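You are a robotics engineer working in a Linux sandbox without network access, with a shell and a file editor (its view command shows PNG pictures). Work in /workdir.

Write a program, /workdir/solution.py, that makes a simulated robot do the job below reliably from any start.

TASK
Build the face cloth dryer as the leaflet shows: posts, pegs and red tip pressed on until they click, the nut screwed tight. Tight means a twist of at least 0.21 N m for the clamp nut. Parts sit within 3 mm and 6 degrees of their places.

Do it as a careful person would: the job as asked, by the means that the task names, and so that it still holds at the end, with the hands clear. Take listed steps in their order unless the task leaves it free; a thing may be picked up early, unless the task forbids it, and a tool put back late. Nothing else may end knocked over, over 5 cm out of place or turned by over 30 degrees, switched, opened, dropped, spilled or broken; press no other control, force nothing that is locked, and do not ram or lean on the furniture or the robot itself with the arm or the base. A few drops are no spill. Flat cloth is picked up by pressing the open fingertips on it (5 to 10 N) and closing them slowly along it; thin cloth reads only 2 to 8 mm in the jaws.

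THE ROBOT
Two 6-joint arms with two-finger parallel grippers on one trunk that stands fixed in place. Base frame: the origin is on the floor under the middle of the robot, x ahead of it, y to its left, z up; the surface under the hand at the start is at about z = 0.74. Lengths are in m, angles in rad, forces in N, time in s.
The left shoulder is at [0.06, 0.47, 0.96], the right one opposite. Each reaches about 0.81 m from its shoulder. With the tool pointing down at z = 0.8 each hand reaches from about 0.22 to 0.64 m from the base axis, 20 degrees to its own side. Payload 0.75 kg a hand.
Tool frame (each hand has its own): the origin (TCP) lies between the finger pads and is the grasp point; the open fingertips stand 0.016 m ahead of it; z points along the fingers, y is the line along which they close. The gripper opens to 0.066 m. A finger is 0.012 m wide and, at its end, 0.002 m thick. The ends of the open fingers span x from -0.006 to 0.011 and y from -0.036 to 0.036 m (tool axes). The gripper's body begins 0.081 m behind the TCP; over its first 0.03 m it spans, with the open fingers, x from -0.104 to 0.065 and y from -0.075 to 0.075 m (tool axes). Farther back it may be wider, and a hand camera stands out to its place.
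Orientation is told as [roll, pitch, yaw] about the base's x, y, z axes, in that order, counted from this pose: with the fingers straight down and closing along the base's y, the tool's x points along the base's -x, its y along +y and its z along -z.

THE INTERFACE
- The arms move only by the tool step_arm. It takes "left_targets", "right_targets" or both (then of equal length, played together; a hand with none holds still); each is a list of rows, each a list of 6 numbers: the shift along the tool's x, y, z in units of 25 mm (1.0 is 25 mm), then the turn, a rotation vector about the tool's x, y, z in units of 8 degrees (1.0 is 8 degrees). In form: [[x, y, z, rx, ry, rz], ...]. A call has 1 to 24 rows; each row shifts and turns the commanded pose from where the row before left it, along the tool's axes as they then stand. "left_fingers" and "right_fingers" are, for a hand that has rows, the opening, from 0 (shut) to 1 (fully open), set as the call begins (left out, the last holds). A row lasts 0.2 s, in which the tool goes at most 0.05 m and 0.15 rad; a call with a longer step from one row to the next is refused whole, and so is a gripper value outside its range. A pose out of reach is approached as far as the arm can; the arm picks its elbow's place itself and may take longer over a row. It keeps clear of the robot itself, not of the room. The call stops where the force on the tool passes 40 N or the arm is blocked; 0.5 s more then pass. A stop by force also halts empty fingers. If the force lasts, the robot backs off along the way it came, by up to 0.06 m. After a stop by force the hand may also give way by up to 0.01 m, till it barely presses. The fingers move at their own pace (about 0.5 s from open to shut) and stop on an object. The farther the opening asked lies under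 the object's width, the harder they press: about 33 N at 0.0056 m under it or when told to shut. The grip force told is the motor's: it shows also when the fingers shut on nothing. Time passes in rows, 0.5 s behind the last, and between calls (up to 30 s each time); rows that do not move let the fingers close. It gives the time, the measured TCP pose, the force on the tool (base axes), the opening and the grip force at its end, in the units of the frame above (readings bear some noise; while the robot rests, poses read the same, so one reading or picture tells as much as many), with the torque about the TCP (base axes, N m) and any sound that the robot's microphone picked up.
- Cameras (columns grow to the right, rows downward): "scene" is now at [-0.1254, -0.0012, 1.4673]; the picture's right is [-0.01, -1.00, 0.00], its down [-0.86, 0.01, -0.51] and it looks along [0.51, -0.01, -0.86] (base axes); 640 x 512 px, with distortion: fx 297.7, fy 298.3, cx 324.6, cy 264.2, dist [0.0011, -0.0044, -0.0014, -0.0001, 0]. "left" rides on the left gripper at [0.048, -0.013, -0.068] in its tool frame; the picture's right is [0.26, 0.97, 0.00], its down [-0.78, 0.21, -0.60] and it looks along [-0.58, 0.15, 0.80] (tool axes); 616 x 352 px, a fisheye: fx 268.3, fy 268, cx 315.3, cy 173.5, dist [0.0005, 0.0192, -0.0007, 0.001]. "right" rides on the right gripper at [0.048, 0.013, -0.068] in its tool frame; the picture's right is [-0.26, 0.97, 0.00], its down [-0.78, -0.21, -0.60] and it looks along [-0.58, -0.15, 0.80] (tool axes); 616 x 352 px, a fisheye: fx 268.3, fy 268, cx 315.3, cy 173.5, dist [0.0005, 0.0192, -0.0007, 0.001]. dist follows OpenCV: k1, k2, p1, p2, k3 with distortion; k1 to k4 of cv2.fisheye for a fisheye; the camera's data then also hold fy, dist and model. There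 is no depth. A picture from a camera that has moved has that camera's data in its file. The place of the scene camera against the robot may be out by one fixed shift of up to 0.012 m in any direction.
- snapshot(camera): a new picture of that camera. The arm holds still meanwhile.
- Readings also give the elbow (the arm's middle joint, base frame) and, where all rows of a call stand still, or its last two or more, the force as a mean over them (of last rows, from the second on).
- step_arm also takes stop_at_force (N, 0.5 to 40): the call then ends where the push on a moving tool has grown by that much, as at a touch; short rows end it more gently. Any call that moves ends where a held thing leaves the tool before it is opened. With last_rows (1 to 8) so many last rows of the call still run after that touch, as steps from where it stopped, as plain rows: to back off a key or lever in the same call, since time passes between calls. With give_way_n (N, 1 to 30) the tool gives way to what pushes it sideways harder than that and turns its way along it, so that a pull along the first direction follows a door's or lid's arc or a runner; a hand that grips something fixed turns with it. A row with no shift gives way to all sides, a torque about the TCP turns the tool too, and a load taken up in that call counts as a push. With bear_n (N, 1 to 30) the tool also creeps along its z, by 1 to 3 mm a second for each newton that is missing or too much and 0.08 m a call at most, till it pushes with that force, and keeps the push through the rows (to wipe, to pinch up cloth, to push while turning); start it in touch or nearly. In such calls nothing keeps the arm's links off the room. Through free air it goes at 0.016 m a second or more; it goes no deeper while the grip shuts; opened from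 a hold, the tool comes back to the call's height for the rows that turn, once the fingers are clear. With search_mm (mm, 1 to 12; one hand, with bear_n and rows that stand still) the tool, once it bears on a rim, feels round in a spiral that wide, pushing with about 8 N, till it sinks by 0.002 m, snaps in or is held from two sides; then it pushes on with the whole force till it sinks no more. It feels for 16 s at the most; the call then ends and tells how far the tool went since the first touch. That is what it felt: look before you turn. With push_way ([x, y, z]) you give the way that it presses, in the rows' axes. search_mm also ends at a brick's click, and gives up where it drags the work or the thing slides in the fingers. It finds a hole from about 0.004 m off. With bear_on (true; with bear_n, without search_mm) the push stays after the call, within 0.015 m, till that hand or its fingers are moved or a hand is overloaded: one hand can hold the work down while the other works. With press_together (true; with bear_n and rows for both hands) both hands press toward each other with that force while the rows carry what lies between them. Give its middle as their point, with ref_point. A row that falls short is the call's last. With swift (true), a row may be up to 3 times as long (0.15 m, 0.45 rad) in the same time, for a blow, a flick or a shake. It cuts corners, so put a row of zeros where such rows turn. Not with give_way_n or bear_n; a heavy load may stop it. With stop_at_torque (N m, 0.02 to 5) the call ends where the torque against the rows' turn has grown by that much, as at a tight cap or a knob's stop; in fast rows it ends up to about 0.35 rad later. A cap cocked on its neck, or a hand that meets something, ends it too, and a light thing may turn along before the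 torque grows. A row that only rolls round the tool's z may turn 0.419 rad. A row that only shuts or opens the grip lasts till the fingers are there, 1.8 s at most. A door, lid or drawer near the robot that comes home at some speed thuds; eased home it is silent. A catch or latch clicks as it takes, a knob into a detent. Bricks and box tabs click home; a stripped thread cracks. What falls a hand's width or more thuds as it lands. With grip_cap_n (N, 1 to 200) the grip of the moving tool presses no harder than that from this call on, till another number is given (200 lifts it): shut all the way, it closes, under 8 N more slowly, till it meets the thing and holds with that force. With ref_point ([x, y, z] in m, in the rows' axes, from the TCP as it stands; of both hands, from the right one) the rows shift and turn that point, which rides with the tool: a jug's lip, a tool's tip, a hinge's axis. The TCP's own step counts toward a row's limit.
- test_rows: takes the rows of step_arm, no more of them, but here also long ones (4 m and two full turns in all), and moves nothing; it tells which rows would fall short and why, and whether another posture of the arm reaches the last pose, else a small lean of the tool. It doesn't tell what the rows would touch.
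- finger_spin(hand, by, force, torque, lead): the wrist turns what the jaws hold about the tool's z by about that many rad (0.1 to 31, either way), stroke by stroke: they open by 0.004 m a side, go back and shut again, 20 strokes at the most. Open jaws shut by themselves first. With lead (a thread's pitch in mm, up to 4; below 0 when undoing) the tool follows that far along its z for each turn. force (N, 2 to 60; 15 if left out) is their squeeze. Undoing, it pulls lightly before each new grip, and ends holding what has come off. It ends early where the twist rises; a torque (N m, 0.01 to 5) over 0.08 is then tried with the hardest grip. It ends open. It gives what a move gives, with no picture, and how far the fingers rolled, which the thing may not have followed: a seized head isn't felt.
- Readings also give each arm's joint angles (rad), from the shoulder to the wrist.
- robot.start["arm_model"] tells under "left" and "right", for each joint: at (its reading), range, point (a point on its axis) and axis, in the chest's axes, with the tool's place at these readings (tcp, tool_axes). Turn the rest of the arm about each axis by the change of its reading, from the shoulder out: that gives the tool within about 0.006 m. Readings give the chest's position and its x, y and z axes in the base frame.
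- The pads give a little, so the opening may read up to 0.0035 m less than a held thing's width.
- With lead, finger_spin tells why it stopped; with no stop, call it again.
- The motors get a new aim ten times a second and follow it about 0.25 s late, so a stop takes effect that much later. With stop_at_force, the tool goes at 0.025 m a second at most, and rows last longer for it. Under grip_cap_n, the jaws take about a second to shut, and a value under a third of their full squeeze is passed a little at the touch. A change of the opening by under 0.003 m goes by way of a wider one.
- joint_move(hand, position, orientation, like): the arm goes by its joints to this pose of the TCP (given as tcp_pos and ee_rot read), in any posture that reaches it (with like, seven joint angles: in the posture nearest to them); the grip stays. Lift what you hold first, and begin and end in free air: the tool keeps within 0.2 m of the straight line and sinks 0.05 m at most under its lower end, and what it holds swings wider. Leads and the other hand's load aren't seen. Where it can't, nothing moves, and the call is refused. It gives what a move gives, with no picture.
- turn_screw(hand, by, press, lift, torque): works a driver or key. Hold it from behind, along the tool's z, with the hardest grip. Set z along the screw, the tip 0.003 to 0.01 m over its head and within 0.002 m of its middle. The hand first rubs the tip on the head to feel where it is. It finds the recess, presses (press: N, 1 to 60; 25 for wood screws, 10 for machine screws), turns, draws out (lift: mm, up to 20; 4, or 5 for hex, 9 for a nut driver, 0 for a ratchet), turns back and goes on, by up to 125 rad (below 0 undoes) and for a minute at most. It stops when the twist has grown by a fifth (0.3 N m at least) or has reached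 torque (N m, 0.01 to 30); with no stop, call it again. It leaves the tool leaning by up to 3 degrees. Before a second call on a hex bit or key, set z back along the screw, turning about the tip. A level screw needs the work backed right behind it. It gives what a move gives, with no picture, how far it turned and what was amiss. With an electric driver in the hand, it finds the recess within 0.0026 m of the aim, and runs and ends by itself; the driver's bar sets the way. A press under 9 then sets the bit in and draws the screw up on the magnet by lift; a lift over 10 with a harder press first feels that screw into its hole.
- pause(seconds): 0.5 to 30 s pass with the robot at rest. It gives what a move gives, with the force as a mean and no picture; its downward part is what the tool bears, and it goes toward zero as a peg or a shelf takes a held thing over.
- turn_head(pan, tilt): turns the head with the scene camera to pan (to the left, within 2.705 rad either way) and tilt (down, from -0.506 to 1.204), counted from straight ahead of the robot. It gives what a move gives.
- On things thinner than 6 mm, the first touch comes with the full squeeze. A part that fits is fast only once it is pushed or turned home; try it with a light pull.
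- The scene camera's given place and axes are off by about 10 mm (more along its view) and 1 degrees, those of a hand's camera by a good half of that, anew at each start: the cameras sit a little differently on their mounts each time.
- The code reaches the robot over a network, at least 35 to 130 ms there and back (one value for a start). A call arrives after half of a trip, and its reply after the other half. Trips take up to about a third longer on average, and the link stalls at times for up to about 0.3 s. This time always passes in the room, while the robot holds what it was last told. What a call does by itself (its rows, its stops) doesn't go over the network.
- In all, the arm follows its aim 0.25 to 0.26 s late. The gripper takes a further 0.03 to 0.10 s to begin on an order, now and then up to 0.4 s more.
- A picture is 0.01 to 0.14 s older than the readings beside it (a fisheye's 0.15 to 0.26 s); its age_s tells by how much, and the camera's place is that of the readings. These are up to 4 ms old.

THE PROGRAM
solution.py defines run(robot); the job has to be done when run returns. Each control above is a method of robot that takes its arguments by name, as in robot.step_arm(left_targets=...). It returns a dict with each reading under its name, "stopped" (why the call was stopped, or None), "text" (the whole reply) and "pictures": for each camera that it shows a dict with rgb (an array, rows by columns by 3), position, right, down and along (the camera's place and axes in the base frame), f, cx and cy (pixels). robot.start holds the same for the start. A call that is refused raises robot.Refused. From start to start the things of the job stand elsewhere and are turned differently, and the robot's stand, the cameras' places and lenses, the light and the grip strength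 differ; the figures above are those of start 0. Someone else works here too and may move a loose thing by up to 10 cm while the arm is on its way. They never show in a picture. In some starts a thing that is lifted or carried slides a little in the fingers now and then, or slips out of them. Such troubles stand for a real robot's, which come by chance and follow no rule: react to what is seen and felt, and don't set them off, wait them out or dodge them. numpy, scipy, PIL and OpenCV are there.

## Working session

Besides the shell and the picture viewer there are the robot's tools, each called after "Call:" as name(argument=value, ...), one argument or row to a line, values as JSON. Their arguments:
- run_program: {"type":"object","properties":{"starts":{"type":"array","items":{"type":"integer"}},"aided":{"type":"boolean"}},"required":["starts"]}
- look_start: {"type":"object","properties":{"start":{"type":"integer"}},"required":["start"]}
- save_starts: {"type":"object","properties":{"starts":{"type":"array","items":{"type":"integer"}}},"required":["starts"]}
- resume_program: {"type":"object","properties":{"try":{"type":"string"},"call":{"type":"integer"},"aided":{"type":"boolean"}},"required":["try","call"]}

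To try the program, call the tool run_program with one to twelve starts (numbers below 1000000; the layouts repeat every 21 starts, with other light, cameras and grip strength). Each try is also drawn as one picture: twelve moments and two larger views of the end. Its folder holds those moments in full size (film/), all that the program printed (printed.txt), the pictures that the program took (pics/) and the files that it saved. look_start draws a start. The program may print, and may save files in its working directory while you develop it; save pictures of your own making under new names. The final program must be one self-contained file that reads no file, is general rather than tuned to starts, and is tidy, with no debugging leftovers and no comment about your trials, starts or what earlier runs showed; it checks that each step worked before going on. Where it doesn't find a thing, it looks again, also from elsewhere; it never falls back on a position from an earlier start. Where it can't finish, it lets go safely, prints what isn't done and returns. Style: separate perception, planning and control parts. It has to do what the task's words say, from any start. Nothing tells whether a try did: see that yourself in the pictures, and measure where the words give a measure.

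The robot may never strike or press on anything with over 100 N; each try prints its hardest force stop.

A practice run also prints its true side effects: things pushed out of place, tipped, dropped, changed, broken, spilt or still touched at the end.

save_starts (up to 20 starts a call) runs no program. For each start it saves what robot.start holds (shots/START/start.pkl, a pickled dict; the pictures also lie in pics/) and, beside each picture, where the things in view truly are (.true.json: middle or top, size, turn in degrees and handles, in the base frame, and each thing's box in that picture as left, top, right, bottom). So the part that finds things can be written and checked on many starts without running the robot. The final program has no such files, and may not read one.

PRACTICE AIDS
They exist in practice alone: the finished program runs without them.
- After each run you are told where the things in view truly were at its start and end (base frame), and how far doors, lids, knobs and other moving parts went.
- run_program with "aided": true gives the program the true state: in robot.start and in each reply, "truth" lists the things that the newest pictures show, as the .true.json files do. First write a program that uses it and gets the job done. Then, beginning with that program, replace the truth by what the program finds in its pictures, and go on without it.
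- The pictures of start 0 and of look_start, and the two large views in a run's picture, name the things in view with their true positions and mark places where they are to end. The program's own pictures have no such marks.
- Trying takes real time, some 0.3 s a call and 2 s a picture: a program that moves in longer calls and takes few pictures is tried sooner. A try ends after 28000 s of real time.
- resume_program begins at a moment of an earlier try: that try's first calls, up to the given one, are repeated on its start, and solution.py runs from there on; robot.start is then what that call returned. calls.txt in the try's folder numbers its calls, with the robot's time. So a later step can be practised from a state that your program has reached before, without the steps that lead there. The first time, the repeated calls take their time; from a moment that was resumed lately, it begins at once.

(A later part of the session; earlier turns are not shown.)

```bash
cd /workdir; cat src/d_vision.py
```

```text
# ======================================================================
# Perception: cameras, pictures and the fitting of shapes to their edges
# ======================================================================

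TINTS = ("teal", "yellow", "red")


class Rig:
    """Where a camera truly is. A hand's rig also knows the errors of its arm's readings.

    Its errors: six joint offsets, a shift of the base, and a twist of the camera on its mount.
    """

    HAND_SIGMA = np.r_[np.array([.5, .5, .5, 1., 1.5, 6.]) * DEG, [1 * MM] * 3, [6 * MM] * 3, [1 * DEG] * 3]
    HEAD_SIGMA = np.r_[[1e-7] * 9, [10 * MM] * 3, [1 * DEG] * 3]

    def __init__(self, mount, chain=None):
        self.chain, self.nominal_mount = chain, mount
        self.errors = np.zeros(15)
        self.sigma = self.HAND_SIGMA if chain else self.HEAD_SIGMA
        self.white = np.full(3, 150.0)

    @property
    def mount(self):
        return nudge(self.nominal_mount, self.errors[9:])

    def tool(self, joints_read):
        if not self.chain:
            return np.eye(4)
        return shift(*self.errors[6:9]) @ self.chain.tool(joints_read + self.errors[:6])

    def sensitivity(self, joints_read):
        """How the tool and the camera move with the errors: twists about the base's origin."""
        tool, camera = np.zeros((6, 15)), np.zeros((6, 15))
        T = self.tool(joints_read)
        if self.chain:
            tool[:, :6] = self.chain.jacobian(joints_read + self.errors[:6], -self.errors[6:9])
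            tool[:3, 6:9] = np.eye(3)
        camera[:, 9:] = about_origin((T @ self.mount)[:3, 3]) @ np.kron(np.eye(2), T[:3, :3])
        return tool, tool + camera


def about_origin(point):
    """The matrix that restates a twist about this point as a twist about the origin."""
    M = np.eye(6)
    M[:3, 3:] = np.cross(np.eye(3), point)
    return M


def camera_frame(data):
    u, _, v = np.linalg.svd(np.c_[data["right"], data["down"], data["along"]])
    return frame(u @ v, data["position"])


def ramp(x, zero, one):
    return np.clip((x - zero) / (one - zero), 0, 1)


class Picture:
    """A picture with its lens, its colours, and the parts of the robot that are in the way."""

    def __init__(self, data, rig, joints_read=None, opening=0.0, other_hands=()):
        self.rgb, self.rig, self.joints_read, self.opening = data["rgb"], rig, joints_read, opening
        self.focal = np.array([data["f"], data.get("fy", data["f"])])
        self.middle = np.array([data["cx"], data["cy"]])
        self.warp, self.fisheye = np.array(data["dist"]), data["model"] == "fisheye"
        self.size = np.array(self.rgb.shape[1::-1])
        self.other_hands = list(other_hands)
        self.jitter = np.zeros(6)
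        self.luma_chroma = cv2.cvtColor(self.rgb.astype(np.float32), cv2.COLOR_RGB2YCrCb)
        self.refresh()

    def refresh(self):
        """Redo what depends on the rig: the colour maps and the mask of the hand's own fingers."""
        self._colours, self._nearness = {}, None
        self.in_lens = np.ones(self.rgb.shape[:2], bool)
        if self.fisheye:
            lit = np.argwhere(cv2.blur(self.rgb.max(2), (3, 3)) > 30)[::7, ::-1]
            v, u = np.indices(self.in_lens.shape)
            reach = min(np.linalg.norm(lit - self.middle, axis=1).max(initial=0), 1.15 * self.focal[0]) - 6
            self.in_lens = np.hypot(u - self.middle[0], v - self.middle[1]) < reach
        self.in_lens[:3], self.in_lens[-3:], self.in_lens[:, :3], self.in_lens[:, -3:] = (False,) * 4
        self.clear = self.in_lens & ~self._fingers() if self.rig.chain else self.in_lens

    def _fingers(self):
        mask = np.zeros(self.rgb.shape[:2], np.uint8)
        for side in finger_frames(self.opening):
            for outline in FINGER_SKINS:
                seen = apply(inv(self.rig.mount) @ side, outline)
                pixels = self.pixels(seen[seen[:, 2] > 2 * MM])
                if len(pixels) > 2:
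                    cv2.fillConvexPoly(mask, cv2.convexHull(pixels.round().astype(np.int32)), 1)
        return cv2.dilate(mask, np.ones((7, 7), np.uint8)) > 0

    @property
    def tool(self):
        return nudge(self.rig.tool(self.joints_read), self.jitter)

    @property
    def pose(self):
        return self.tool @ self.rig.mount

    def pixels(self, points):
        """Where points given in the camera's frame show."""
        k = self.warp
        if self.fisheye:
            r = np.maximum(np.hypot(points[:, 0], points[:, 1]), 1e-9)
            angle = np.minimum(np.arctan2(r, points[:, 2]), 1.6)
            a2 = angle * angle
            flat = points[:, :2] * (angle * (1 + a2 * (k[0] + a2 * (k[1] + a2 * (k[2] + a2 * k[3])))) / r)[:, None]
        else:
            x = np.clip(points[:, :2] / np.maximum(points[:, 2:], 1e-6), -2, 2)
            r2, xy = (x * x).sum(1, keepdims=True), x[:, :1] * x[:, 1:]
            flat = x * (1 + r2 * (k[0] + r2 * (k[1] + r2 * k[4]))) + 2 * xy * k[2:4] + (r2 + 2 * x * x) * k[3:1:-1]
        return flat * self.focal + self.middle

    def project(self, points):
        return self.pixels(apply(inv(self.pose), points))

    def lookup(self, image, pixels):
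        at = np.clip(pixels.round().astype(int), 0, self.size - 1)
        return image[at[..., 1], at[..., 0]]

    def colour(self, name):
        """How surely each pixel has this colour, from 0 to 1, against the table's own shade."""
        if name not in self._colours:
            level = (cv2.GaussianBlur(self.rgb.astype(np.float32), (0, 0), 0.6) + 4) / self.rig.white.astype(np.float32)
            red, blue = np.log(level[..., 0] / level[..., 1]), np.log(level[..., 2] / level[..., 1])
            light, plain = level.mean(2), ramp(np.hypot(red, blue), 0.4, 0.25)
            self._colours[name] = {
                "teal": lambda: ramp(red, -0.15, -0.5) * ramp(blue, -0.7, -0.4) * ramp(level[..., 1], 0.08, 0.16),
                "yellow": lambda: ramp(blue + 1.5 * red, -0.15, -0.55) * ramp(red, -0.1, 0.05) * ramp(light, 0.1, 0.2),
                "red": lambda: ramp(red + 0.7 * np.minimum(blue, 0), 0.25, 0.6) * ramp(level[..., 0], 0.15, 0.3),
                "wood": lambda: ramp(red, 0.12, 0.28) * ramp(blue, -0.12, -0.3) * ramp(light, 0.08, 0.16),
                "white": lambda: ramp(red, 0.26, 0.18) * ramp(np.abs(blue), 0.35, 0.25) * np.maximum(
                    ramp(red, 0.02, 0.055) * ramp(light, 0.55, 0.72), ramp(light, 1.25, 1.4)),
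                "dark": lambda: plain * ramp(light, 0.68, 0.52),
                "table": lambda: ramp(np.hypot(2 * red, blue), 0.16, 0.08) * ramp(light, 0.5, 0.65) * ramp(light, 1.4, 1.2),
            }[name]().astype(np.float32)
        return self._colours[name]

    def profiles(self, image, pixels, normals, steps):
        """The image along each normal, at these steps from its pixel."""
        total = 0
        for aside in (-0.8, 0.0, 0.8):
            at = (pixels + aside * normals[:, ::-1] * [1, -1])[:, None] + normals[:, None] * steps[None, :, None]
            at = at.astype(np.float32)
            total = total + cv2.remap(image, at[..., 0], at[..., 1], cv2.INTER_LINEAR, borderMode=cv2.BORDER_REPLICATE)
        return total / 3

    @cached_property
    def slopes(self):
        smooth = cv2.GaussianBlur(self.luma_chroma, (0, 0), 0.6)
        return [cv2.Scharr(smooth, -1, *order, scale=1 / 32) for order in ((1, 0), (0, 1))]

    def edge_nearness(self):
        """For eight directions of the normal: 255 on a clear edge of that direction, fading with distance."""
        if self._nearness is not None:
            return self._nearness
        du, dv = self.slopes
        gain = 150 / self.rig.white.mean() / (cv2.GaussianBlur(self.luma_chroma[..., 0], (0, 0), 0.6) + 10)
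        squares = np.array([(np.cos(a) * du + np.sin(a) * dv) ** 2 @ [1, 4, 4] * gain for a in np.arange(8) * np.pi / 8], np.float32)
        most, near = squares.max(0) + 1e-9, np.ones((3, 3), np.uint8)
        crest = ramp(10 * np.sqrt(most), 0.8, 4) * ramp(most / cv2.dilate(most, near), 0.4, 0.9)
        maps = np.where(self.clear, crest * (squares / most) ** 4, 0.3).astype(np.float32)
        for layer in maps:
            for _ in range(9):
                np.maximum(layer, 0.72 * cv2.dilate(layer, near), out=layer)
        self._nearness = (255 * maps).astype(np.uint8)
        return self._nearness

    def alignment(self, pixels, normals):
        """How well edges of the picture run through these pixels and across their normals, from 0 to 1."""
        at = (pixels + grid([-0.8, -0.8, 0], [0.81, 0.81, 0], 0.8).reshape(-1, 1, 3)[..., :2]).astype(np.float32)
        du, dv = (cv2.remap(slope, at[..., 0], at[..., 1], cv2.INTER_LINEAR) for slope in self.slopes)
        across, total = (du * normals[:, :1] + dv * normals[:, 1:]) ** 2 @ [1, 4, 4], (du ** 2 + dv ** 2) @ [1, 4, 4] + 1e-6
        return (np.tanh(np.sqrt(total) / 4) * (across / total) ** 6).mean(1).max()

    def find_edges(self, pixels, normals, reach):
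        """The distance along each normal to a clear edge near by, and its weight."""
        steps = np.arange(-reach - 1.5, reach + 1.51, 0.5)
        profile = self.profiles(self.luma_chroma, pixels, normals, steps)
        slope, steps = (profile[:, 3:] - profile[:, :-3]) / 1.5, (steps[3:] + steps[:-3]) / 2
        gain = 150 / self.rig.white.mean()
        strength = 10 * np.sqrt(gain * (slope ** 2 @ [1, 4, 4]) / (profile[:, 1:-2, 0] + 10))
        inner = strength[:, 1:-1]
        peak = (inner >= strength[:, :-2]) & (inner > strength[:, 2:])
        score = np.where(peak, np.sqrt(inner) * np.exp(-0.5 * (steps[1:-1] / (0.7 * reach)) ** 2), 0)
        row, best = np.arange(len(pixels)), score.argmax(1) + 1
        a, b, c = (strength[row, best + i] for i in (-1, 0, 1))
        found = steps[best] + 0.5 * np.clip(0.5 * (a - c) / np.minimum(a - 2 * b + c, -1e-6), -1, 1)
        return found, np.where(score.max(1) > 0, ramp(b, 1.5, 6.5), 0)

    def find_border(self, pixels, normals, reach, inside, outside, known):
        """The distance along each outward normal to where one map gives way to another, and its weight."""
        steps = np.arange(-reach - 3.0, reach + 3.1)
        valid = self.lookup(known, pixels[:, None] + normals[:, None] * steps[None, :, None])
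        within, beyond = (self.profiles(image, pixels, normals, steps) * valid for image in (inside, outside))
        within = (within[:, :-6] + within[:, 1:-5] + within[:, 2:-4]) / 3
        beyond = (beyond[:, 4:-2] + beyond[:, 5:-1] + beyond[:, 6:]) / 3
        steps, match = steps[3:-3], within * beyond
        row, best = np.arange(len(pixels)), (match * (1 - 0.5 * np.abs(steps) / reach)).argmax(1)
        return steps[best], ramp(match[row, best], 0.15, 0.6)


class Body:
    """A thing with a shape, a colour and a pose in the base frame."""

    def __init__(self, name, shape, colour=None, pose=None):
        self.name, self.shape, self.colour, self.pose = name, shape, colour, pose
        self.members = [self]

    def moved(self, pose):
        return Body(self.name, self.shape, self.colour, pose)

    @property
    def middle(self):
        return apply(self.pose, self.shape.middle)


def together(bodies):
    """One rigid body that stands for these, in the frame of the first."""
    shape = Shape(0)
    for body in bodies:
        shape.include(body.shape, inv(bodies[0].pose) @ body.pose)
    whole = Body(bodies[0].name, shape.done(), bodies[0].colour if len(bodies) == 1 else None, bodies[0].pose)
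    whole.members, shape.symmetry = bodies, bodies[0].shape.symmetry
    return whole


class Edges:
    """The samples of a shape's edges that one picture can show."""

    def __init__(self, picture, shape, pose, blockers=(), outline_only=False, known=None):
        camera = picture.pose
        eye, to_camera = apply(inv(pose), camera[:3, 3]), inv(camera) @ pose
        points, outward, seen, outline = shape.edges_from(eye)
        keep = np.flatnonzero(seen & outline if outline_only else seen)
        local = apply(to_camera, points[keep])
        pixels, depth = picture.pixels(local), np.linalg.norm(local, axis=1)
        along = picture.pixels(local + 1e-4 * shape.tangent[keep] @ to_camera[:3, :3].T) - pixels
        out = picture.pixels(local + 1e-4 * outward[keep] @ to_camera[:3, :3].T) - pixels
        normals = unit(along[:, ::-1] * [1, -1])
        normals *= np.sign((normals * out).sum(1, keepdims=True) + 1e-12)
        good = np.linalg.norm(along, axis=1) > 0.25e-4 * picture.focal[0] / depth
        self.facing = int(good.sum())
        good &= picture.lookup(picture.clear if known is None else known, pixels)
        if good.any():
            good[good] = ~shape.hides(points[keep[good]], eye)
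        world = apply(pose, points[keep])
        for other in blockers:
            if good.any():
                back = inv(other.pose)
                good[good] = ~other.shape.hides(apply(back, world[good]), apply(back, camera[:3, 3]), 0.3 * MM)
        self.index, self.outline = keep[good], outline[keep[good]]
        self.points, self.pixels, self.normals = world[good], pixels[good], normals[good]
        moved = [picture.pixels(local[good] + 1e-5 * axis) for axis in camera[:3, :3]]
        self.motion = (np.stack(moved, 2) - self.pixels[..., None]) / 1e-5
        self.gradient = np.einsum("ij,ijk->ik", self.normals, self.motion)

    def __len__(self):
        return len(self.points)

    def response(self, pivot):
        """How far each sample moves along its normal, in pixels, for a twist about the pivot."""
        return np.c_[self.gradient, np.cross(self.points - pivot, self.gradient)]

    def shares(self, pivot):
        """Weights that add up to 1; samples that tell what few others tell weigh more."""
        effects = self.response(pivot) * np.repeat([2 * MM, 3 * DEG], 3)
        leverage = (effects @ np.linalg.inv(effects.T @ effects + 3 * np.eye(6)) * effects).sum(1)
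        return 0.6 * leverage / leverage.sum() + 0.4 / len(self)


def in_the_way(picture, body, others):
    """Those of the other bodies that may hide some of this one."""
    eye = picture.pose[:3, 3]
    sight = body.middle - eye
    found = []
    for other in list(others) + picture.other_hands:
        if other is not body and other.pose is not None:
            share = np.clip((other.middle - eye) @ sight / (sight @ sight), 0, 1)
            if np.linalg.norm(other.middle - eye - share * sight) < other.shape.radius + share * body.shape.radius:
                found.append(other)
    return found


def spread(millimetres, degrees, axes=np.eye(3)):
    """The covariance of a twist, from its spreads along and about these axes."""
    both = np.kron(np.eye(2), axes)
    sigma = np.r_[np.broadcast_to(millimetres, 3) * MM, np.broadcast_to(degrees, 3) * DEG]
    return both @ np.diag(sigma ** 2) @ both.T


def best_twist(picture, edges, body, doubt, rng):
    """Of the twists about the body's middle that the doubt allows, the one that best matches its edges."""
    motion = np.concatenate([edges.motion, np.cross((edges.points - body.middle)[:, None], edges.motion)], 2)
    direction = np.round(np.arctan2(*edges.normals.T[::-1]) / np.pi * 8).astype(int) % 8
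    worth, stiffness = min(70, 0.7 * len(edges)) * edges.shares(body.middle), np.linalg.inv(doubt)
    tinted = body.colour in TINTS
    tint = 0.3 + 0.7 * ramp(picture.colour(body.colour), 0.1, 0.5) if tinted else None
    inward = (-2 * edges.normals * edges.outline[:, None]).round().astype(int)

    def score(twists):
        at = edges.pixels + (twists @ motion.reshape(-1, 6).T).reshape(len(twists), -1, 2)
        at = np.clip(at + 0.5, 2, picture.size - 3).astype(int)
        match = picture.edge_nearness()[direction, at[..., 1], at[..., 0]] / np.float32(255)
        if tinted:
            match *= tint[at[..., 1] + inward[:, 1], at[..., 0] + inward[:, 0]]
        return match @ worth - 2 * np.sqrt(1 + (twists @ stiffness * twists).sum(1))

    effects = edges.response(body.middle)
    twists = rng.normal(size=(2500, 6)) @ np.linalg.cholesky(doubt).T * rng.uniform(0, 2, (2500, 1))
    scores = score(twists)
    for keep, pixels in ((200, 3), (140, 2.5), (100, 2), (70, 1.5), (50, 1), (35, 1), (25, 0.7), (15, 0.5)):
        scatter = np.linalg.inv(stiffness + effects.T @ effects / len(effects) / pixels ** 2)
        steps = rng.normal(size=(keep, 14, 6)) @ np.linalg.cholesky(scatter).T * rng.random((keep, 14, 1))
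        steps[:, 0] = 0
        tried = twists[np.argsort(-scores)[:keep], None] + steps
        scores = score(tried.reshape(-1, 6)).reshape(keep, -1)
        twists, scores = tried[np.arange(keep), scores.argmax(1)], scores.max(1)
    return twists[scores.argmax()]


class Fit:
    """A joint least-squares fit of bodies, and if asked of the rigs, to the edges in some pictures.

    Each body comes with the covariance of its pose, about its middle. Each picture may be off its
    rig's prediction by a small jitter, but for the anchor, in whose frame the result is then exact.
    """

    JITTER = np.array([0.3 * MM] * 3 + [0.1 * DEG] * 3)
    SAMPLES_WORTH = 60

    def __init__(self, pictures, doubts, others=(), rigs=(), anchor=None, steady=False, jitter=1):
        self.pictures, self.bodies, self.others, self.rigs = list(pictures), list(doubts), list(others), list(rigs)
        self.first_poses = [self._centred(body) for body in self.bodies]
        blocks = [np.linalg.inv(doubts[body]) for body in self.bodies]
        self.loose = [] if steady else [p for p in self.pictures if p is not anchor]
        blocks += [np.diag((jitter * self.JITTER) ** -2)] * len(self.loose)
        blocks += [np.diag(rig.sigma ** -2) for rig in self.rigs]
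        ends = np.cumsum([len(block) for block in blocks])
        self.columns = {id(thing): np.arange(end - len(block), end)
                        for thing, block, end in zip(self.bodies + self.loose + self.rigs, blocks, ends)}
        self.prior = block_diag(*blocks)
        self.information = self.prior
        self.unmatched = []

    @staticmethod
    def _centred(body):
        return frame(body.pose[:3, :3], body.middle)

    def _measure(self, picture, shape, pose, colour, reach, blockers, known=None):
        edges = Edges(picture, shape, pose, blockers, outline_only=colour is not None, known=known)
        if len(edges) < 6:
            return None
        if colour is None:
            found, weight = picture.find_edges(edges.pixels, edges.normals, reach)
        else:
            inside = picture.colour(colour)
            outside = picture.colour("table") if colour == "wood" else 1 - inside
            found, weight = picture.find_border(edges.pixels, edges.normals, reach, inside, outside,
                                                picture.clear if known is None else known)
        return edges, found, weight * min(1.0, self.SAMPLES_WORTH / len(edges))

    def _terms(self, reach, by_colour):
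        """Per picture and body: the unknowns concerned, their effects, the offsets found, their weights."""
        for picture in self.pictures:
            rig_moves = picture.rig.sensitivity(picture.joints_read) if picture.rig in self.rigs else None
            for body in self.bodies:
                if (by_colour and body.colour is None) or (picture, body) in self.unmatched:
                    continue
                blockers = in_the_way(picture, body, self.bodies + self.others)
                seen = self._measure(picture, body.shape, body.pose, body.colour if by_colour else None, reach, blockers)
                if seen:
                    edges, found, weight = seen
                    columns, effects = [self.columns[id(body)]], [edges.response(body.middle)]
                    if picture in self.loose:
                        columns.append(self.columns[id(picture)])
                        effects.append(-edges.response(picture.tool[:3, 3]))
                    if rig_moves:
                        columns.append(self.columns[id(picture.rig)])
                        effects.append(-edges.response(np.zeros(3)) @ rig_moves[1])
                    yield np.concatenate(columns), np.hstack(effects), found, weight
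            if rig_moves and picture.rig.chain:
                yield from self._finger_terms(picture, rig_moves, reach, by_colour)

    def _finger_terms(self, picture, rig_moves, reach, by_colour):
        for side in finger_frames(picture.opening):
            seen = self._measure(picture, FINGER, picture.tool @ side, "dark" if by_colour else None,
                                 reach, (), picture.in_lens)
            if seen:
                edges, found, weight = seen
                effects = edges.response(np.zeros(3)) @ (rig_moves[0] - rig_moves[1])
                yield self.columns[id(picture.rig)], effects, found, weight / len(self.pictures)

    def _step(self, reach, by_colour):
        terms = list(self._terms(reach, by_colour))
        drift = [offset(self._centred(body), first) for body, first in zip(self.bodies, self.first_poses)]
        drift = np.concatenate(drift + [p.jitter for p in self.loose] + [rig.errors for rig in self.rigs])
        step = np.zeros(len(drift))
        for scale in reach * np.array([0.7, 0.4, 0.3, 0.3]):
            self.information, pull = self.prior.copy(), -self.prior @ drift
            for columns, effects, found, weight in terms:
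                misfit = (found - effects @ step[columns]) / scale
                weighted = effects.T * (weight / (1 + misfit ** 2) ** 2 / max(0.35 * reach, 0.4) ** 2)
                self.information[np.ix_(columns, columns)] += weighted @ effects
                pull[columns] += weighted @ found
            step = np.linalg.solve(self.information, pull)
        self._take(step)

    def _take(self, step):
        for body in self.bodies:
            body.pose = nudge(self._centred(body), step[self.columns[id(body)]]) @ shift(*-body.shape.middle)
        for picture in self.loose:
            picture.jitter = picture.jitter + step[self.columns[id(picture)]]
        for rig in self.rigs:
            rig.errors = rig.errors + step[self.columns[id(rig)]]

    def lock_on(self, rng):
        """Match each body in each picture in turn, searching as widely as the earlier matches leave room."""
        self.unmatched = list(product(self.pictures, self.bodies))
        for picture in self.pictures:
            for body in self.bodies:
                self.unmatched.remove((picture, body))
                edges = Edges(picture, body.shape, body.pose, in_the_way(picture, body, self.bodies + self.others))
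                if len(edges) < 12:
                    continue
                relative = np.zeros((6, len(self.prior)))
                relative[:, self.columns[id(body)]] = np.eye(6)
                if picture in self.loose:
                    relative[:, self.columns[id(picture)]] = -about_origin(picture.tool[:3, 3] - body.middle)
                gain = np.linalg.solve(self.information, relative.T)
                doubt = relative @ gain
                twist = best_twist(picture, edges, body, doubt + spread(0.3, 0.3), rng)
                self._take(gain @ np.linalg.solve(doubt, twist))
                self.run((), (2, 1.5))
        return self

    def run(self, by_colour=(), by_edges=(3, 2, 1.5, 1.2)):
        """Steps with these reaches in pixels: first to the borders of colours, then to all edges."""
        for reach in by_colour:
            self._step(reach, True)
        for reach in by_edges:
            self._step(reach, False)
        return self

    def covariance(self, body):
        columns = self.columns[id(body)]
        return np.linalg.inv(self.information)[np.ix_(columns, columns)]


def turn_of_holes(pictures, body, others):
    """By how much a body with six-sided holes is turned from its pose, where a picture shows that plainly; else 0."""
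    turns, plainest = np.arange(0, 60, 4) * DEG, (0.45, 0.0)
    for picture in pictures:
        blockers, scores = in_the_way(picture, body, others), []
        for turn in turns:
            edges = Edges(picture, body.shape, body.pose @ frame(rz(turn)), blockers)
            rim = body.shape.kind[edges.index] == 1
            if rim.sum() < 18:
                break
            scores.append(picture.alignment(edges.pixels[rim], edges.normals[rim]))
        else:
            phase = np.angle((scores - np.min(scores)) ** 3 @ np.exp(6j * turns))
            plainest = max(plainest, (np.ptp(scores) * (max(scores) > 0.75), phase / 6))
    return plainest[1]


def support(pictures, body, others=()):
    """The share of a body's visible edges that the pictures confirm, and how many were visible.

    Edges in deep shadow tell little either way.
    """
    confirmed = visible = 0
    for picture in pictures:
        edges = Edges(picture, body.shape, body.pose, in_the_way(picture, body, others))
        if len(edges):
            found, weight = picture.find_edges(edges.pixels, edges.normals, 1.5)
            weight = weight * (np.abs(found) < 0.8)
            if body.colour not in (None, "white", "wood"):
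                within = picture.lookup(picture.colour(body.colour), edges.pixels - 2 * edges.normals)
                weight = weight * np.where(edges.outline, ramp(within, 0.1, 0.4), 1)
            shade = picture.lookup(picture.luma_chroma[..., 0], edges.pixels - 2 * edges.normals) / picture.rig.white.mean()
            weight = np.maximum(weight, 0.35 * ramp(shade, 0.16, 0.08))
            confirmed, visible = confirmed + weight @ edges.shares(body.middle) * len(edges), visible + len(edges)
    return confirmed / max(visible, 1), visible
```

```bash
cd /workdir; cat src/h_planner.py
```

```text
# ======================================================================
# Planning: grasps, routes, places and viewpoints
# ======================================================================

class Trouble(Exception):
    """A step did not go as planned."""


class World:
    """What is known of the table and of the things on it."""

    def __init__(self, hands):
        self.hands, self.parts = hands, make_parts()
        self.height = 0.74
        self.stand = Body("robot's stand", slab_shape(-300, 190, -700, 700, -300, 0), pose=shift(z=0.85))
        self.table = Body("table", slab_shape(0, 900, 0, 1800, -60, 0))
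        self.wall = Body("wall", slab_shape(-700, 900, -200, -30, -100, 900))
        self.neighbour = Body("next table", slab_shape(0, 900, 1270, 1800, 0, 110))
        self.set_table(shift(0.25, -0.59, self.height))
        self.board, self.rack = Body("board", board_shape(), "wood"), Body("rack", rack_shape(), "wood")
        self.leaflet = Body("leaflet", leaflet_shape(), "white")
        self.foot = self.parts["foot"][0]
        self.surveyed = self.foot_placed = False
        self.imagined = []

    def set_table(self, corner):
        """Place the table by its near right corner, with the wall on its right and the next table on its left."""
        self.table.pose = self.wall.pose = self.neighbour.pose = corner
        self.front_edge = corner[0, 3] + corner[0, 1] * (-0.1 - corner[1, 3])

    def things(self, *without):
        """All that has a known place, but for the robot and the bare table."""
        every = [self.board, self.rack, self.leaflet] + [part for parts in self.parts.values() for part in parts]
        return [body for body in every if body.pose is not None and body not in without]

    def obstacles(self, *without):
        return [self.table, self.stand, self.wall, self.neighbour] + self.imagined + self.things(*without)

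    def finished(self, site):
        """The bodies of the dryer as it will stand at this site, by name."""
        bodies = {"foot": [self.foot.moved(frame(self.foot.pose[:3, :3], site))]}
        for name, under, seats in STEPS:
            bodies[name] = [self.parts[name][0].moved(parent.pose @ seat) for parent in bodies[under] for seat in seats]
        return bodies

    @contextmanager
    def imagining(self, dryer, name):
        """Take the dryer as an obstacle, as far as it will be built when the last part of this name is fetched."""
        names = list(dryer)[:list(dryer).index(name) + (len(dryer[name]) > 1)]
        self.imagined = [body for earlier in names for body in dryer[earlier]]
        try:
            yield
        finally:
            self.imagined = []

    def built(self):
        return [self.foot] + [part for parts in self.parts.values() for part in parts if part.parent]

    def above(self, part):
        """A part of the dryer and all that it carries."""
        return [part] + [body for other in self.built() if other.parent is part for body in self.above(other)]

    def correct(self, part, pose):
        """Give a part of the dryer a new pose. What it carries follows, and a post draws along what is under it."""
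        twist, upper = offset(pose, part.pose), self.above(part)
        change = nudge(shift(*part.pose[:3, 3]), twist) @ shift(*-part.pose[:3, 3])
        drawn = shift(*twist[:3] * (part.name != "arm"))
        for body in self.built():
            body.pose = (change if body in upper else drawn) @ body.pose

    def open_steps(self):
        """The leaflet's steps that are not done: the part's name, and the free places for it."""
        steps = []
        for name, under, seats in STEPS:
            places = [(parent, seat) for parent in self.parts[under] for seat in seats if not any(
                part.parent is parent and np.allclose(part.seat[:3, 3], seat[:3, 3], atol=MM) for part in self.parts[name])]
            steps += [(name, places)] if places else []
        return steps

    def loose(self, *without):
        return [body for body in self.things(self.foot, *without) if isinstance(body, Part) and not body.parent]


class Choices:
    """For each grip of a kind, the cheapest way to take it up or to set it down with one hand."""

    def __init__(self, hand, poses, costs, postures, gaps):
        """costs, postures and gaps have a row for each pose of the part and a column for each grip."""
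        self.hand, self.which = hand, costs.argmin(0)
        column = np.arange(costs.shape[1])
        self.poses, self.costs = poses[self.which], costs[self.which, column]
        self.postures, self.gaps = postures[self.which, column], gaps[self.which, column]


class Planner:
    HOVER, LIFT, BACK = 55 * MM, 35 * MM, 35 * MM
    HANDOVER, REGRASP = 0.9, 1.2

    def __init__(self, world, rng):
        self.world, self.rng = world, rng

    def _choices(self, hand, poses, grips, widths, lift, back, rate, exact=False):
        """Rate all reachable pairs of pose and grip, with the fingers well apart or, failing that, less.

        Exact moves need a well bent wrist.
        """
        tools = (poses[:, None] @ grips).reshape(-1, 4, 4)
        widths = np.tile(widths, len(poses))
        postures, strain = hand.postures(tools, raised(tools, lift), tools @ shift(z=-back))
        strain = strain + 1.5 * exact * ramp(np.abs(postures[:, 4]), 0.6, 0.25)
        live = np.flatnonzero(np.isfinite(strain) & (apply_each(tools, EZ * -0.14)[:, 2] > self.world.height + 0.04))
        tall = self.world.obstacles(*(part for part in self.world.loose() if part.colour or part in (hand.load, hand.other.load)))
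        for step in (0, back / 2, back):
            live = live[hand.link_room(hand.nearest(tools[live] @ shift(z=-step), postures[live]), tall, 5 * MM) > 0]
        costs, gaps = np.full(len(tools), np.inf), np.zeros(len(tools))
        for gap, extra in ((Kind.GAP, 0.0), (2.3 * MM, 0.5)):
            cost = strain[live] + extra + rate(tools[live], widths[live], gap)
            better = cost < costs[live]
            costs[live[better]], gaps[live[better]] = cost[better], gap
            live = live[cost > strain[live] + 0.5]
        shape = (len(poses), len(grips))
        return Choices(hand, poses, costs.reshape(shape), postures.reshape(*shape, 6), gaps.reshape(shape))

    @staticmethod
    def _rate(checks, cost=0.0):
        """Add penalties for lack of room to a cost. Each check: tools, openings, obstacles, least and ample room, weight."""
        cost = cost + np.zeros(len(checks[0][0]))
        for tools, openings, obstacles, least, ample, weight in checks:
            live = np.flatnonzero(np.isfinite(cost))
            room = gripper_room(tools[live], openings[live], obstacles, ample)
            cost[live] += np.where(room > least, weight * ramp(room, ample, least) ** 2, np.inf)
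        return cost

    def pickings(self, hand, part, pose=None):
        """The ways to pick the part up from where it lies, or from another pose."""
        kind, pose = part.kind, part.pose if pose is None else pose
        loose = self.world.loose(part)
        firm = self.world.obstacles(part, *loose)

        def rate(tools, widths, gap):
            wide = widths + 2 * gap
            return self._rate([(tools, wide, firm, 0.6 * MM, 1.2 * MM, 0.2), (tools, widths, firm, 0.4 * MM, 0.5 * MM, 0),
                               (tools @ shift(z=-5 * MM), wide, firm, 0.6 * MM, 4 * MM, 1),
                               (tools, wide, loose, -3 * MM, 3 * MM, 3), (tools, widths, loose, -3 * MM, 1 * MM, 2)] +
                              [(trip, wide, firm + loose, -1 * MM, 4 * MM, 1) for trip in
                               (tools @ shift(z=-15 * MM), tools @ shift(z=-30 * MM), raised(tools, 15 * MM))] +
                              [(trip, wide, firm + loose, 4 * MM, 10 * MM, 0.5) for trip in
                               (tools @ shift(z=-self.HOVER), raised(tools, self.LIFT))])

        tools, widths, costs, _ = kind.approaches
        choices = self._choices(hand, pose @ kind.shape.copies, tools, widths, self.LIFT, self.HOVER, rate)
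        under_another = kind.cloud.room(raised(pose, 6 * MM)[None], loose, 0.0)[0] < -1.5 * MM
        choices.costs += costs + 2.0 * under_another
        return choices

    def placings(self, hand, part, goals, joining, held=False):
        """The ways to join the part, or to put it down, at any of the goals; for the grip in hand or for all."""
        kind, obstacles = part.kind, self.world.obstacles(part)
        if held:
            grips, widths, flaws = hand.grip[None], np.array([hand.width]), np.array([kind.flaw_of(hand.grip)])
        else:
            grips, widths, flaws = kind.grips, kind.widths, kind.flaws + 0.5 * kind.weakness
        flaws = flaws if joining else np.zeros(len(grips))
        lift = kind.lift if joining else self.LIFT
        least, ample = (1.5 * MM, 6 * MM) if joining else (-1 * MM, 0)

        def rate(tools, widths, gap):
            wide = widths + 2 * gap
            return self._rate([(tools, wide, obstacles, least, ample, 0.6)] +
                              [(trip, wide, obstacles, 2 * MM, 6 * MM, 0.4) for trip in
                               (tools @ shift(z=-15 * MM), raised(tools, lift / 2))] +
                              [(trip, wide, obstacles, 4 * MM, 10 * MM, 0.4) for trip in
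                               (tools @ shift(z=-self.BACK), raised(tools, lift))])

        poses = (np.array(goals)[:, None] @ kind.shape.copies).reshape(-1, 4, 4)
        usable = np.where(np.isfinite(flaws)[:, None, None], grips, np.nan)
        choices = self._choices(hand, poses, usable, widths, lift, self.BACK, rate, exact=joining)
        choices.costs += flaws
        choices.which //= len(kind.shape.copies)
        return choices

    @staticmethod
    def partners(kind, grip, width):
        """For each grip of the kind, the cost of sharing the part with this one, and the best copy of it."""
        grips = (kind.shape.copies[:, None] @ kind.grips).reshape(-1, 4, 4)
        wide = np.tile(kind.widths + 2 * kind.GAP, len(kind.shape.copies))
        cost = np.where(grips[:, :3, 2] @ grip[:3, 2] < 0.5, 0.0, np.inf)
        for mine, theirs in ((0, 0), (0, 0.025), (0.025, 0)):
            live = np.flatnonzero(np.isfinite(cost))
            room = gripper_room(grips[live] @ shift(z=-theirs), wide[live],
                                gripper_bodies(grip @ shift(z=-mine), width + 2 * kind.GAP), 12 * MM)
            cost[live] = np.maximum(cost[live], np.where(room > 4 * MM, 0.6 * ramp(room, 12 * MM, 4 * MM), np.inf))
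        cost = cost.reshape(-1, len(kind.grips))
        return cost.min(0), cost.argmin(0)

    def prospects(self, part, goals):
        """For each hand and grip, the cost of joining the part with at most 0, 1 and 2 handovers on the way."""
        kind, hands = part.kind, self.world.hands
        levels = [{hand: self.placings(hand, part, goals, joining=True).costs for hand in hands}]
        for _ in range(0 if kind.stands else 2):
            level = {hand: costs.copy() for hand, costs in levels[-1].items()}
            for hand in hands:
                onward = levels[-1][hand.other] + kind.weakness
                for i in varied(kind.grips, onward, 14):
                    if i not in kind.partners:
                        kind.partners[i] = self.partners(kind, kind.grips[i], kind.widths[i])[0]
                    np.minimum(level[hand], self.HANDOVER + kind.partners[i] + onward[i], out=level[hand])
            levels.append(level)
        return levels

    def best_pick(self, parts, onward, poses=None):
        """Of all parts, hands and grips the cheapest, counting the way onward: cost, part, choices, grip."""
        options = [(np.inf, None, None, None)]
        for part, pose in zip(parts, poses or [None] * len(parts)):
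            for hand in self.world.hands:
                if np.isfinite(onward[hand]).any():
                    choices = self.pickings(hand, part, pose)
                    total = choices.costs + onward[hand][part.kind.approaches[3]] + part.failures * self.rng.random(len(choices.costs)) * 0.5
                    options.append((total.min() + 0.3 * part.failures, part, choices, total.argmin()))
        return min(options, key=lambda option: option[0])

    def ways_to_lie(self, hand):
        """Lists of turns in which to put the held part down: as it is best taken again, flat anyhow, and as low as the grip allows."""
        shape = hand.load.shape
        yield None
        if not hand.load.kind.stands:
            corners, turns = np.vstack(shape.corners) - shape.middle, Rotation.random(600, self.rng).as_matrix()
            yield [R for R in shape.rests if np.ptp(corners @ R[2]) < 1.1 * shape.radius]
            for steep in (0.65, 0.9):
                yield sorted(turns[turns[:, 2] @ hand.grip[:3, 2] < -steep], key=lambda R: np.ptp(corners @ R[2]))[:3]

    def spots(self, part, rate, keep_off=(), lying=None):
        """For one free place after another, best first by their rating, the poses in which the part may rest there."""
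        world, shape, cloud = self.world, part.shape, part.kind.cloud
        boards = [world.board, world.rack]
        others = world.things(part, *boards) + list(keep_off)
        places = apply(world.table.pose, grid([0.03, 0.05 + shape.radius, 0], [0.5, 1.08 - shape.radius, 0], 0.012).reshape(-1, 3))
        places[:, 2] = ground_at(places, boards, world.height)
        room = np.min([body.shape.distance(apply(inv(body.pose), places + EZ * height))
                       for body in others for height in (4 * MM, 12 * MM)], 0)
        score = np.where(room > 0.02, rate(places) + 0.5 * ramp(room - shape.radius, 0.045, 0), np.inf)
        corners = np.vstack(shape.corners) - shape.middle
        lying = lying or (shape.rests[:1] if part.kind.stands else shape.rests[1:3])
        turns = [rz(yaw) @ R for R in lying for yaw in np.arange(0, 360, 30 if shape.symmetry == 1 else 360) * DEG]
        rests = np.array([frame(R, -EZ * (corners @ R[2]).min()) for R in turns])
        outlines = corners @ rests[:, :3, :3].transpose(0, 2, 1) * (1 + 8 * MM / shape.radius)
        for i in np.argsort(score)[:np.isfinite(score).sum()]:
            if np.isfinite(score[i]):
                around = places[i] + outlines
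                level = (ground_at(around, boards, world.height) == places[i, 2]) & (around[..., 0] > world.front_edge + 0.01)
                poses = shift(*places[i]) @ rests[level.all(1)] @ shift(*-shape.middle)
                poses = poses[cloud.room(raised(poses, 8 * MM), boards, 8 * MM) > 7 * MM]
                poses = poses[cloud.room(poses, others, 15 * MM) > 14 * MM]
                if len(poses):
                    score[np.linalg.norm(places - places[i], axis=1) < 0.04] = np.inf
                    yield list(poses)

    def handy_spots(self, part, hand, site, keep_off=(), lying=None):
        """Free places that are easy for this hand, not far from the part and not near the dryer's site or the table's edge."""
        def rate(places):
            from_site, from_part = (np.linalg.norm((places - point)[:, :2], axis=1) for point in (site, part.middle))
            at_edge = ramp(places[:, 0] - self.world.front_edge - part.shape.radius, 0.06, 0) * (3 if lying else 0.5)
            return 8 * np.abs(hand.reach(places) - 0.42) + 2 * ramp(from_site, 0.3, 0.1) + from_part + at_edge

        return self.spots(part, rate, keep_off, lying)

    def best_move(self, part, poses):
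        """The cheapest way for one hand to take the part to one of these poses: cost, choices, grip."""
        ends = {hand: self.placings(hand, part, poses, joining=False).costs for hand in self.world.hands}
        imagined, self.world.imagined = self.world.imagined, []
        cost, _, choices, i = self.best_pick([part], ends)
        self.world.imagined = imagined
        return cost, choices, i

    def ferry_spots(self, part, onward):
        """Free places, best first, from which a hand can take the part onward; and what that costs."""
        receiver = min(onward, key=lambda hand: onward[hand].min())
        near_part = receiver.reach(part.middle) < 0.7

        def rate(places):
            far = [hand.reach(places) for hand in (receiver, receiver.other)]
            return 3 * ramp(far[0], 0.48, 0.75) ** 2 + (0.2 if near_part else 2) * ramp(far[1], 0.5, 0.75) ** 2

        spots = list(islice(self.spots(part, rate), 8))
        costs = [self.best_pick([part], onward, poses[:1])[0] for poses in spots]
        return [(costs[i], spots[i]) for i in np.argsort(costs) if np.isfinite(costs[i])]

    def _drag_ways(self, part):
        """Free straight ways along which a part may be dragged, best first by how it can be taken at their end."""
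        world, cloud, others = self.world, part.kind.cloud, self.world.things(part) + [self.world.wall]
        ways = np.array([[*way, 0] for length in (0.03, 0.055, 0.09) for way in regular(24, length)])
        stations = np.array([shift(*way * share + EZ * 3 * MM) for way in ways for share in np.linspace(0, 1, 8)]) @ part.pose
        room = cloud.room(stations, others, 2.5 * MM).reshape(len(ways), -1)
        ways = ways[(room.min(1) > room[:, 0] - MM) & (part.middle[0] + ways[:, 0] > world.front_edge + part.shape.radius)]
        reach = np.min([hand.reach(part.middle + ways) for hand in world.hands], 0)
        best = np.argsort(np.abs(reach - 0.45))[:10]
        anyhow = {hand: np.zeros(len(part.kind.grips)) for hand in world.hands}
        costs = [min(self.best_pick([part], anyhow, [shift(*way) @ part.pose])[0], 3) for way in ways[best]]
        return ways[best[np.argsort(costs + 10 * np.abs(reach[best] - 0.45))]]

    def dragging(self, part, count=3000):
        """How to drag a part with the shut fingertips pressed on its top: hand, posture, tool and way; or None."""
        world, skin = self.world, apply(part.pose, part.kind.cloud.points.reshape(-1, 3))
        spine, obstacles = part.pose @ (shift(*part.shape.middle) if part.shape.spine is None else part.shape.spine), world.obstacles(part)
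        spots = apply(spine, EZ * self.rng.uniform(-0.3, 0.3, (count, 1)) * part.shape.radius)
        spots[:, 2] = skin[np.argsort(np.linalg.norm(skin[:, :2] - spine[:2, 3], axis=1))[:len(skin) // 5], 2].max()
        hand = min(world.hands, key=lambda hand: hand.reach(part.middle))
        tools = self._pointing(hand, spots, [-0.8, -1.1, -np.pi], [0.8, 0, np.pi])
        tools[:, :3, 3] = spots - tools[:, :3, :3] @ FINGERTIP + np.abs(tools[:, 2, :1]) * EZ * 5 * MM
        for way in self._drag_ways(part):
            stations = [shift(*way * share - unit(way) * 3 * MM) @ tools for share in (0, 0.5, 1)]
            postures, costs = hand.postures(*stations, raised(stations[0], self.LIFT), raised(stations[-1], self.LIFT))
            costs = self._rate([(station, np.zeros(count), obstacles, 1.5 * MM, 8 * MM, 0.5) for station in stations], costs)
            costs[hand.link_room(np.nan_to_num(postures), obstacles, 5 * MM) <= 0] = np.inf
            if np.isfinite(costs.min()):
                return hand, postures[costs.argmin()], stations[0][costs.argmin()], way
        return None

    def meeting(self, giver, grip, count=12000):
        """Postures of both hands for a handover to this grip, or None."""
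        world, taker, part = self.world, giver.other, giver.load
        poses = np.tile(np.eye(4), (count, 1, 1))
        poses[:, :3, :3] = Rotation.random(count, self.rng).as_matrix()
        poses[:, :3, 3] = self.rng.uniform([world.front_edge + 0.1, -0.25, world.height + 0.1],
                                           [world.front_edge + 0.28, 0.25, world.height + 0.52], (count, 3))
        poses = poses @ shift(*-part.shape.middle)
        mine, theirs = poses @ giver.grip, poses @ grip
        (given, cost), (taken, strain) = (hand.postures(tools, tools @ shift(z=-self.HOVER))
                                          for hand, tools in ((giver, mine), (taker, theirs)))
        cost = cost + strain + 1.5 * poses[:, 2, 3] + 0.05 * np.abs(given - giver.joints).max(1)
        order, obstacles = np.argsort(np.nan_to_num(cost, nan=np.inf))[:np.isfinite(cost).sum()], world.obstacles(part)
        for first in range(0, len(order), 300):
            best = order[first:first + 300]
            for hand, q in ((giver, given), (taker, taken)):
                best = best[hand.room(q[best], obstacles, 31 * MM) > 30 * MM]
            for i in best:
                if min(giver.link_room(given[i], taker.bodies(taken[i]), 0.02)[0],
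                       taker.link_room(taken[i], giver.bodies(given[i]), 0.02)[0]) > 0.01:
                    return given[i], taken[i]
        return None

    def _pointing(self, hand, targets, low, high):
        """Randomly turned tool frames; their yaw counts from the bearing of each target, their pitch from straight down."""
        bearing = np.arctan2(*(targets - hand.shoulder)[:, 1::-1].T)
        angles = self.rng.uniform(low, high, (len(targets), 3)) + bearing[:, None] * EX
        tools = np.tile(np.eye(4), (len(targets), 1, 1))
        tools[:, :3, :3] = Rotation.from_euler("ZYZ", angles + [0, np.pi, 0]).as_matrix()
        return tools

    def views(self, hand, targets, distances, elevations, obstacles, margin):
        """Random free postures, one try for each target, from which the camera looks at it; and their strain."""
        mount = hand.rig.mount
        tools = self._pointing(hand, targets, [-1.3, -1.7, -np.pi], [1.3, 0.5, np.pi])
        sight = tools[:, :3, :3] @ mount[:3, :3] @ unit([0, -0.2, 1])
        eyes = targets - sight * self.rng.uniform(*distances, (len(targets), 1))
        tools[:, :3, 3] = eyes - tools[:, :3, :3] @ mount[:3, 3]
        steep = np.arcsin(-sight[:, 2]) / DEG
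        postures, strain = hand.postures(tools[(steep > elevations[0]) & (steep < elevations[1])])
        postures, strain = postures[np.isfinite(strain)], strain[np.isfinite(strain)]
        free = hand.room(postures, obstacles, margin + MM) > margin
        return postures[free], strain[free]

    def best_view(self, hand, points, blockers, obstacles, eye, depth):
        """A posture from which the camera sees most of these points, across the sight from another eye; or None."""
        middle = points.mean(0)
        near = 0.1 + np.ptp(points, axis=0).max() / 3
        postures, strain = self.views(hand, np.tile(middle, (1200, 1)), (near, near + depth), (10, 60), obstacles, 22 * MM)
        eyes = (hand.tools(postures) @ hand.rig.mount)[:, :3, 3]
        cost = 0.4 * strain + 0.12 * np.abs(postures - hand.joints).max(1) + 4 * np.linalg.norm(eyes - middle, axis=1)
        cost += 0.8 * (unit(eyes - middle) @ unit(eye - middle)) ** 2
        best = np.argsort(cost)[:40]
        hidden = np.array([hidden_share(points, eyes[i], blockers) for i in best])
        return postures[best[np.argmin(cost[best] + 2 * hidden)]] if len(best) else None

    def survey_views(self, hands, lenses, cells, count, obstacles):
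        """For each hand a round of varied postures; together they see each cell from several sides."""
        options = []
        for hand in hands:
            targets = cells[self.rng.integers(len(cells), size=1500)]
            postures, strain = self.views(hand, targets, (0.2, 0.33), (42, 80), obstacles, 30 * MM)
            for q, cost, camera in list(zip(postures, strain, hand.tools(postures) @ hand.rig.mount))[:250]:
                seen, lens = apply(inv(camera), cells), lenses[hand]
                sharp = np.minimum(1, (0.26 / np.linalg.norm(seen, axis=1)) ** 2.5)
                options.append((hand, q, cost, camera, lens.lookup(lens.clear, lens.pixels(seen)) * sharp))
        rounds, covering = {hand: [] for hand in hands}, np.zeros(len(cells))
        if not options:
            return rounds
        sights, turns = np.array([o[4] for o in options]), np.array([o[3][:3, :3] for o in options])
        appeal = np.exp(-0.4 * np.array([o[2] for o in options]))
        for _ in range(count):
            best = np.argmax(appeal * (np.exp(-covering / 1.5) * (1 - np.exp(-sights / 1.5))).sum(1))
            hand, q = options[best][:2]
            rounds[hand].append(q)
            covering += sights[best]
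            alike = ramp((turns * turns[best]).sum((1, 2)), 1.8, 3)
            appeal *= np.where([o[0] is hand for o in options], 0.9 - 0.45 * alike, 1)
        return {hand: shortest_round(hand.joints, postures) for hand, postures in rounds.items()}

    def foot_site(self):
        """Where the foot should stand: one hand must reach straight down onto the nut, and the other come near."""
        world = self.world
        left, right = world.board.middle[1], world.rack.middle[1]
        places = grid([world.front_edge + 0.07, right, 0], [0.65, left, 0], 2 * MM).reshape(-1, 3) + EZ * world.height
        places = np.vstack([places, world.foot.pose[:3, 3]])
        reach = np.sort([hand.reach(places) for hand in world.hands], 0)
        cost = 12 * np.maximum(reach[0] - 0.475, 0) + 100 * np.maximum(reach[0] - 0.495, 0) + 2 * reach[1] - 0.7 * (places[:, 1] > 0)
        cost += 20 * np.maximum(world.front_edge + 0.09 - places[:, 0], 0)
        for board in (world.board, world.rack):
            beside = np.abs(apply(inv(board.pose), places[:-1]) - board.shape.middle) - (board.shape.high - board.shape.middle)
            cost[:-1] += np.where(np.linalg.norm(np.maximum(beside[:, :2], 0), axis=1) > 0.088, 0, 50)
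        cost[-1] -= 0.3
        return places[cost.argmin()]


def varied(grips, costs, count):
    """The indices of some cheap grips that differ from each other."""
    costs, chosen = costs.copy(), []
    while len(chosen) < count and np.isfinite(costs.min()):
        i = costs.argmin()
        chosen.append(i)
        apart = np.linalg.norm(grips[:, :3, 2] - grips[i, :3, 2], axis=1) + np.linalg.norm(grips[:, :3, 3] - grips[i, :3, 3], axis=1) / 0.04
        costs += 0.3 * ramp(apart, 0.9, 0.2)
        costs[i] = np.inf
    return chosen


def shortest_round(start, postures):
    """The postures in an order that keeps the way from the start short."""
    ordered, left = [start], list(postures)
    while left:
        ordered.append(left.pop(int(np.argmin([np.abs(q - ordered[-1]).max() for q in left]))))
    return ordered[1:]


def hidden_share(points, eye, blockers):
    hidden = np.zeros(len(points), bool)
    for body in blockers:
        back = inv(body.pose)
        hidden |= body.shape.hides(apply(back, points), apply(back, eye))
    return hidden.mean()
```

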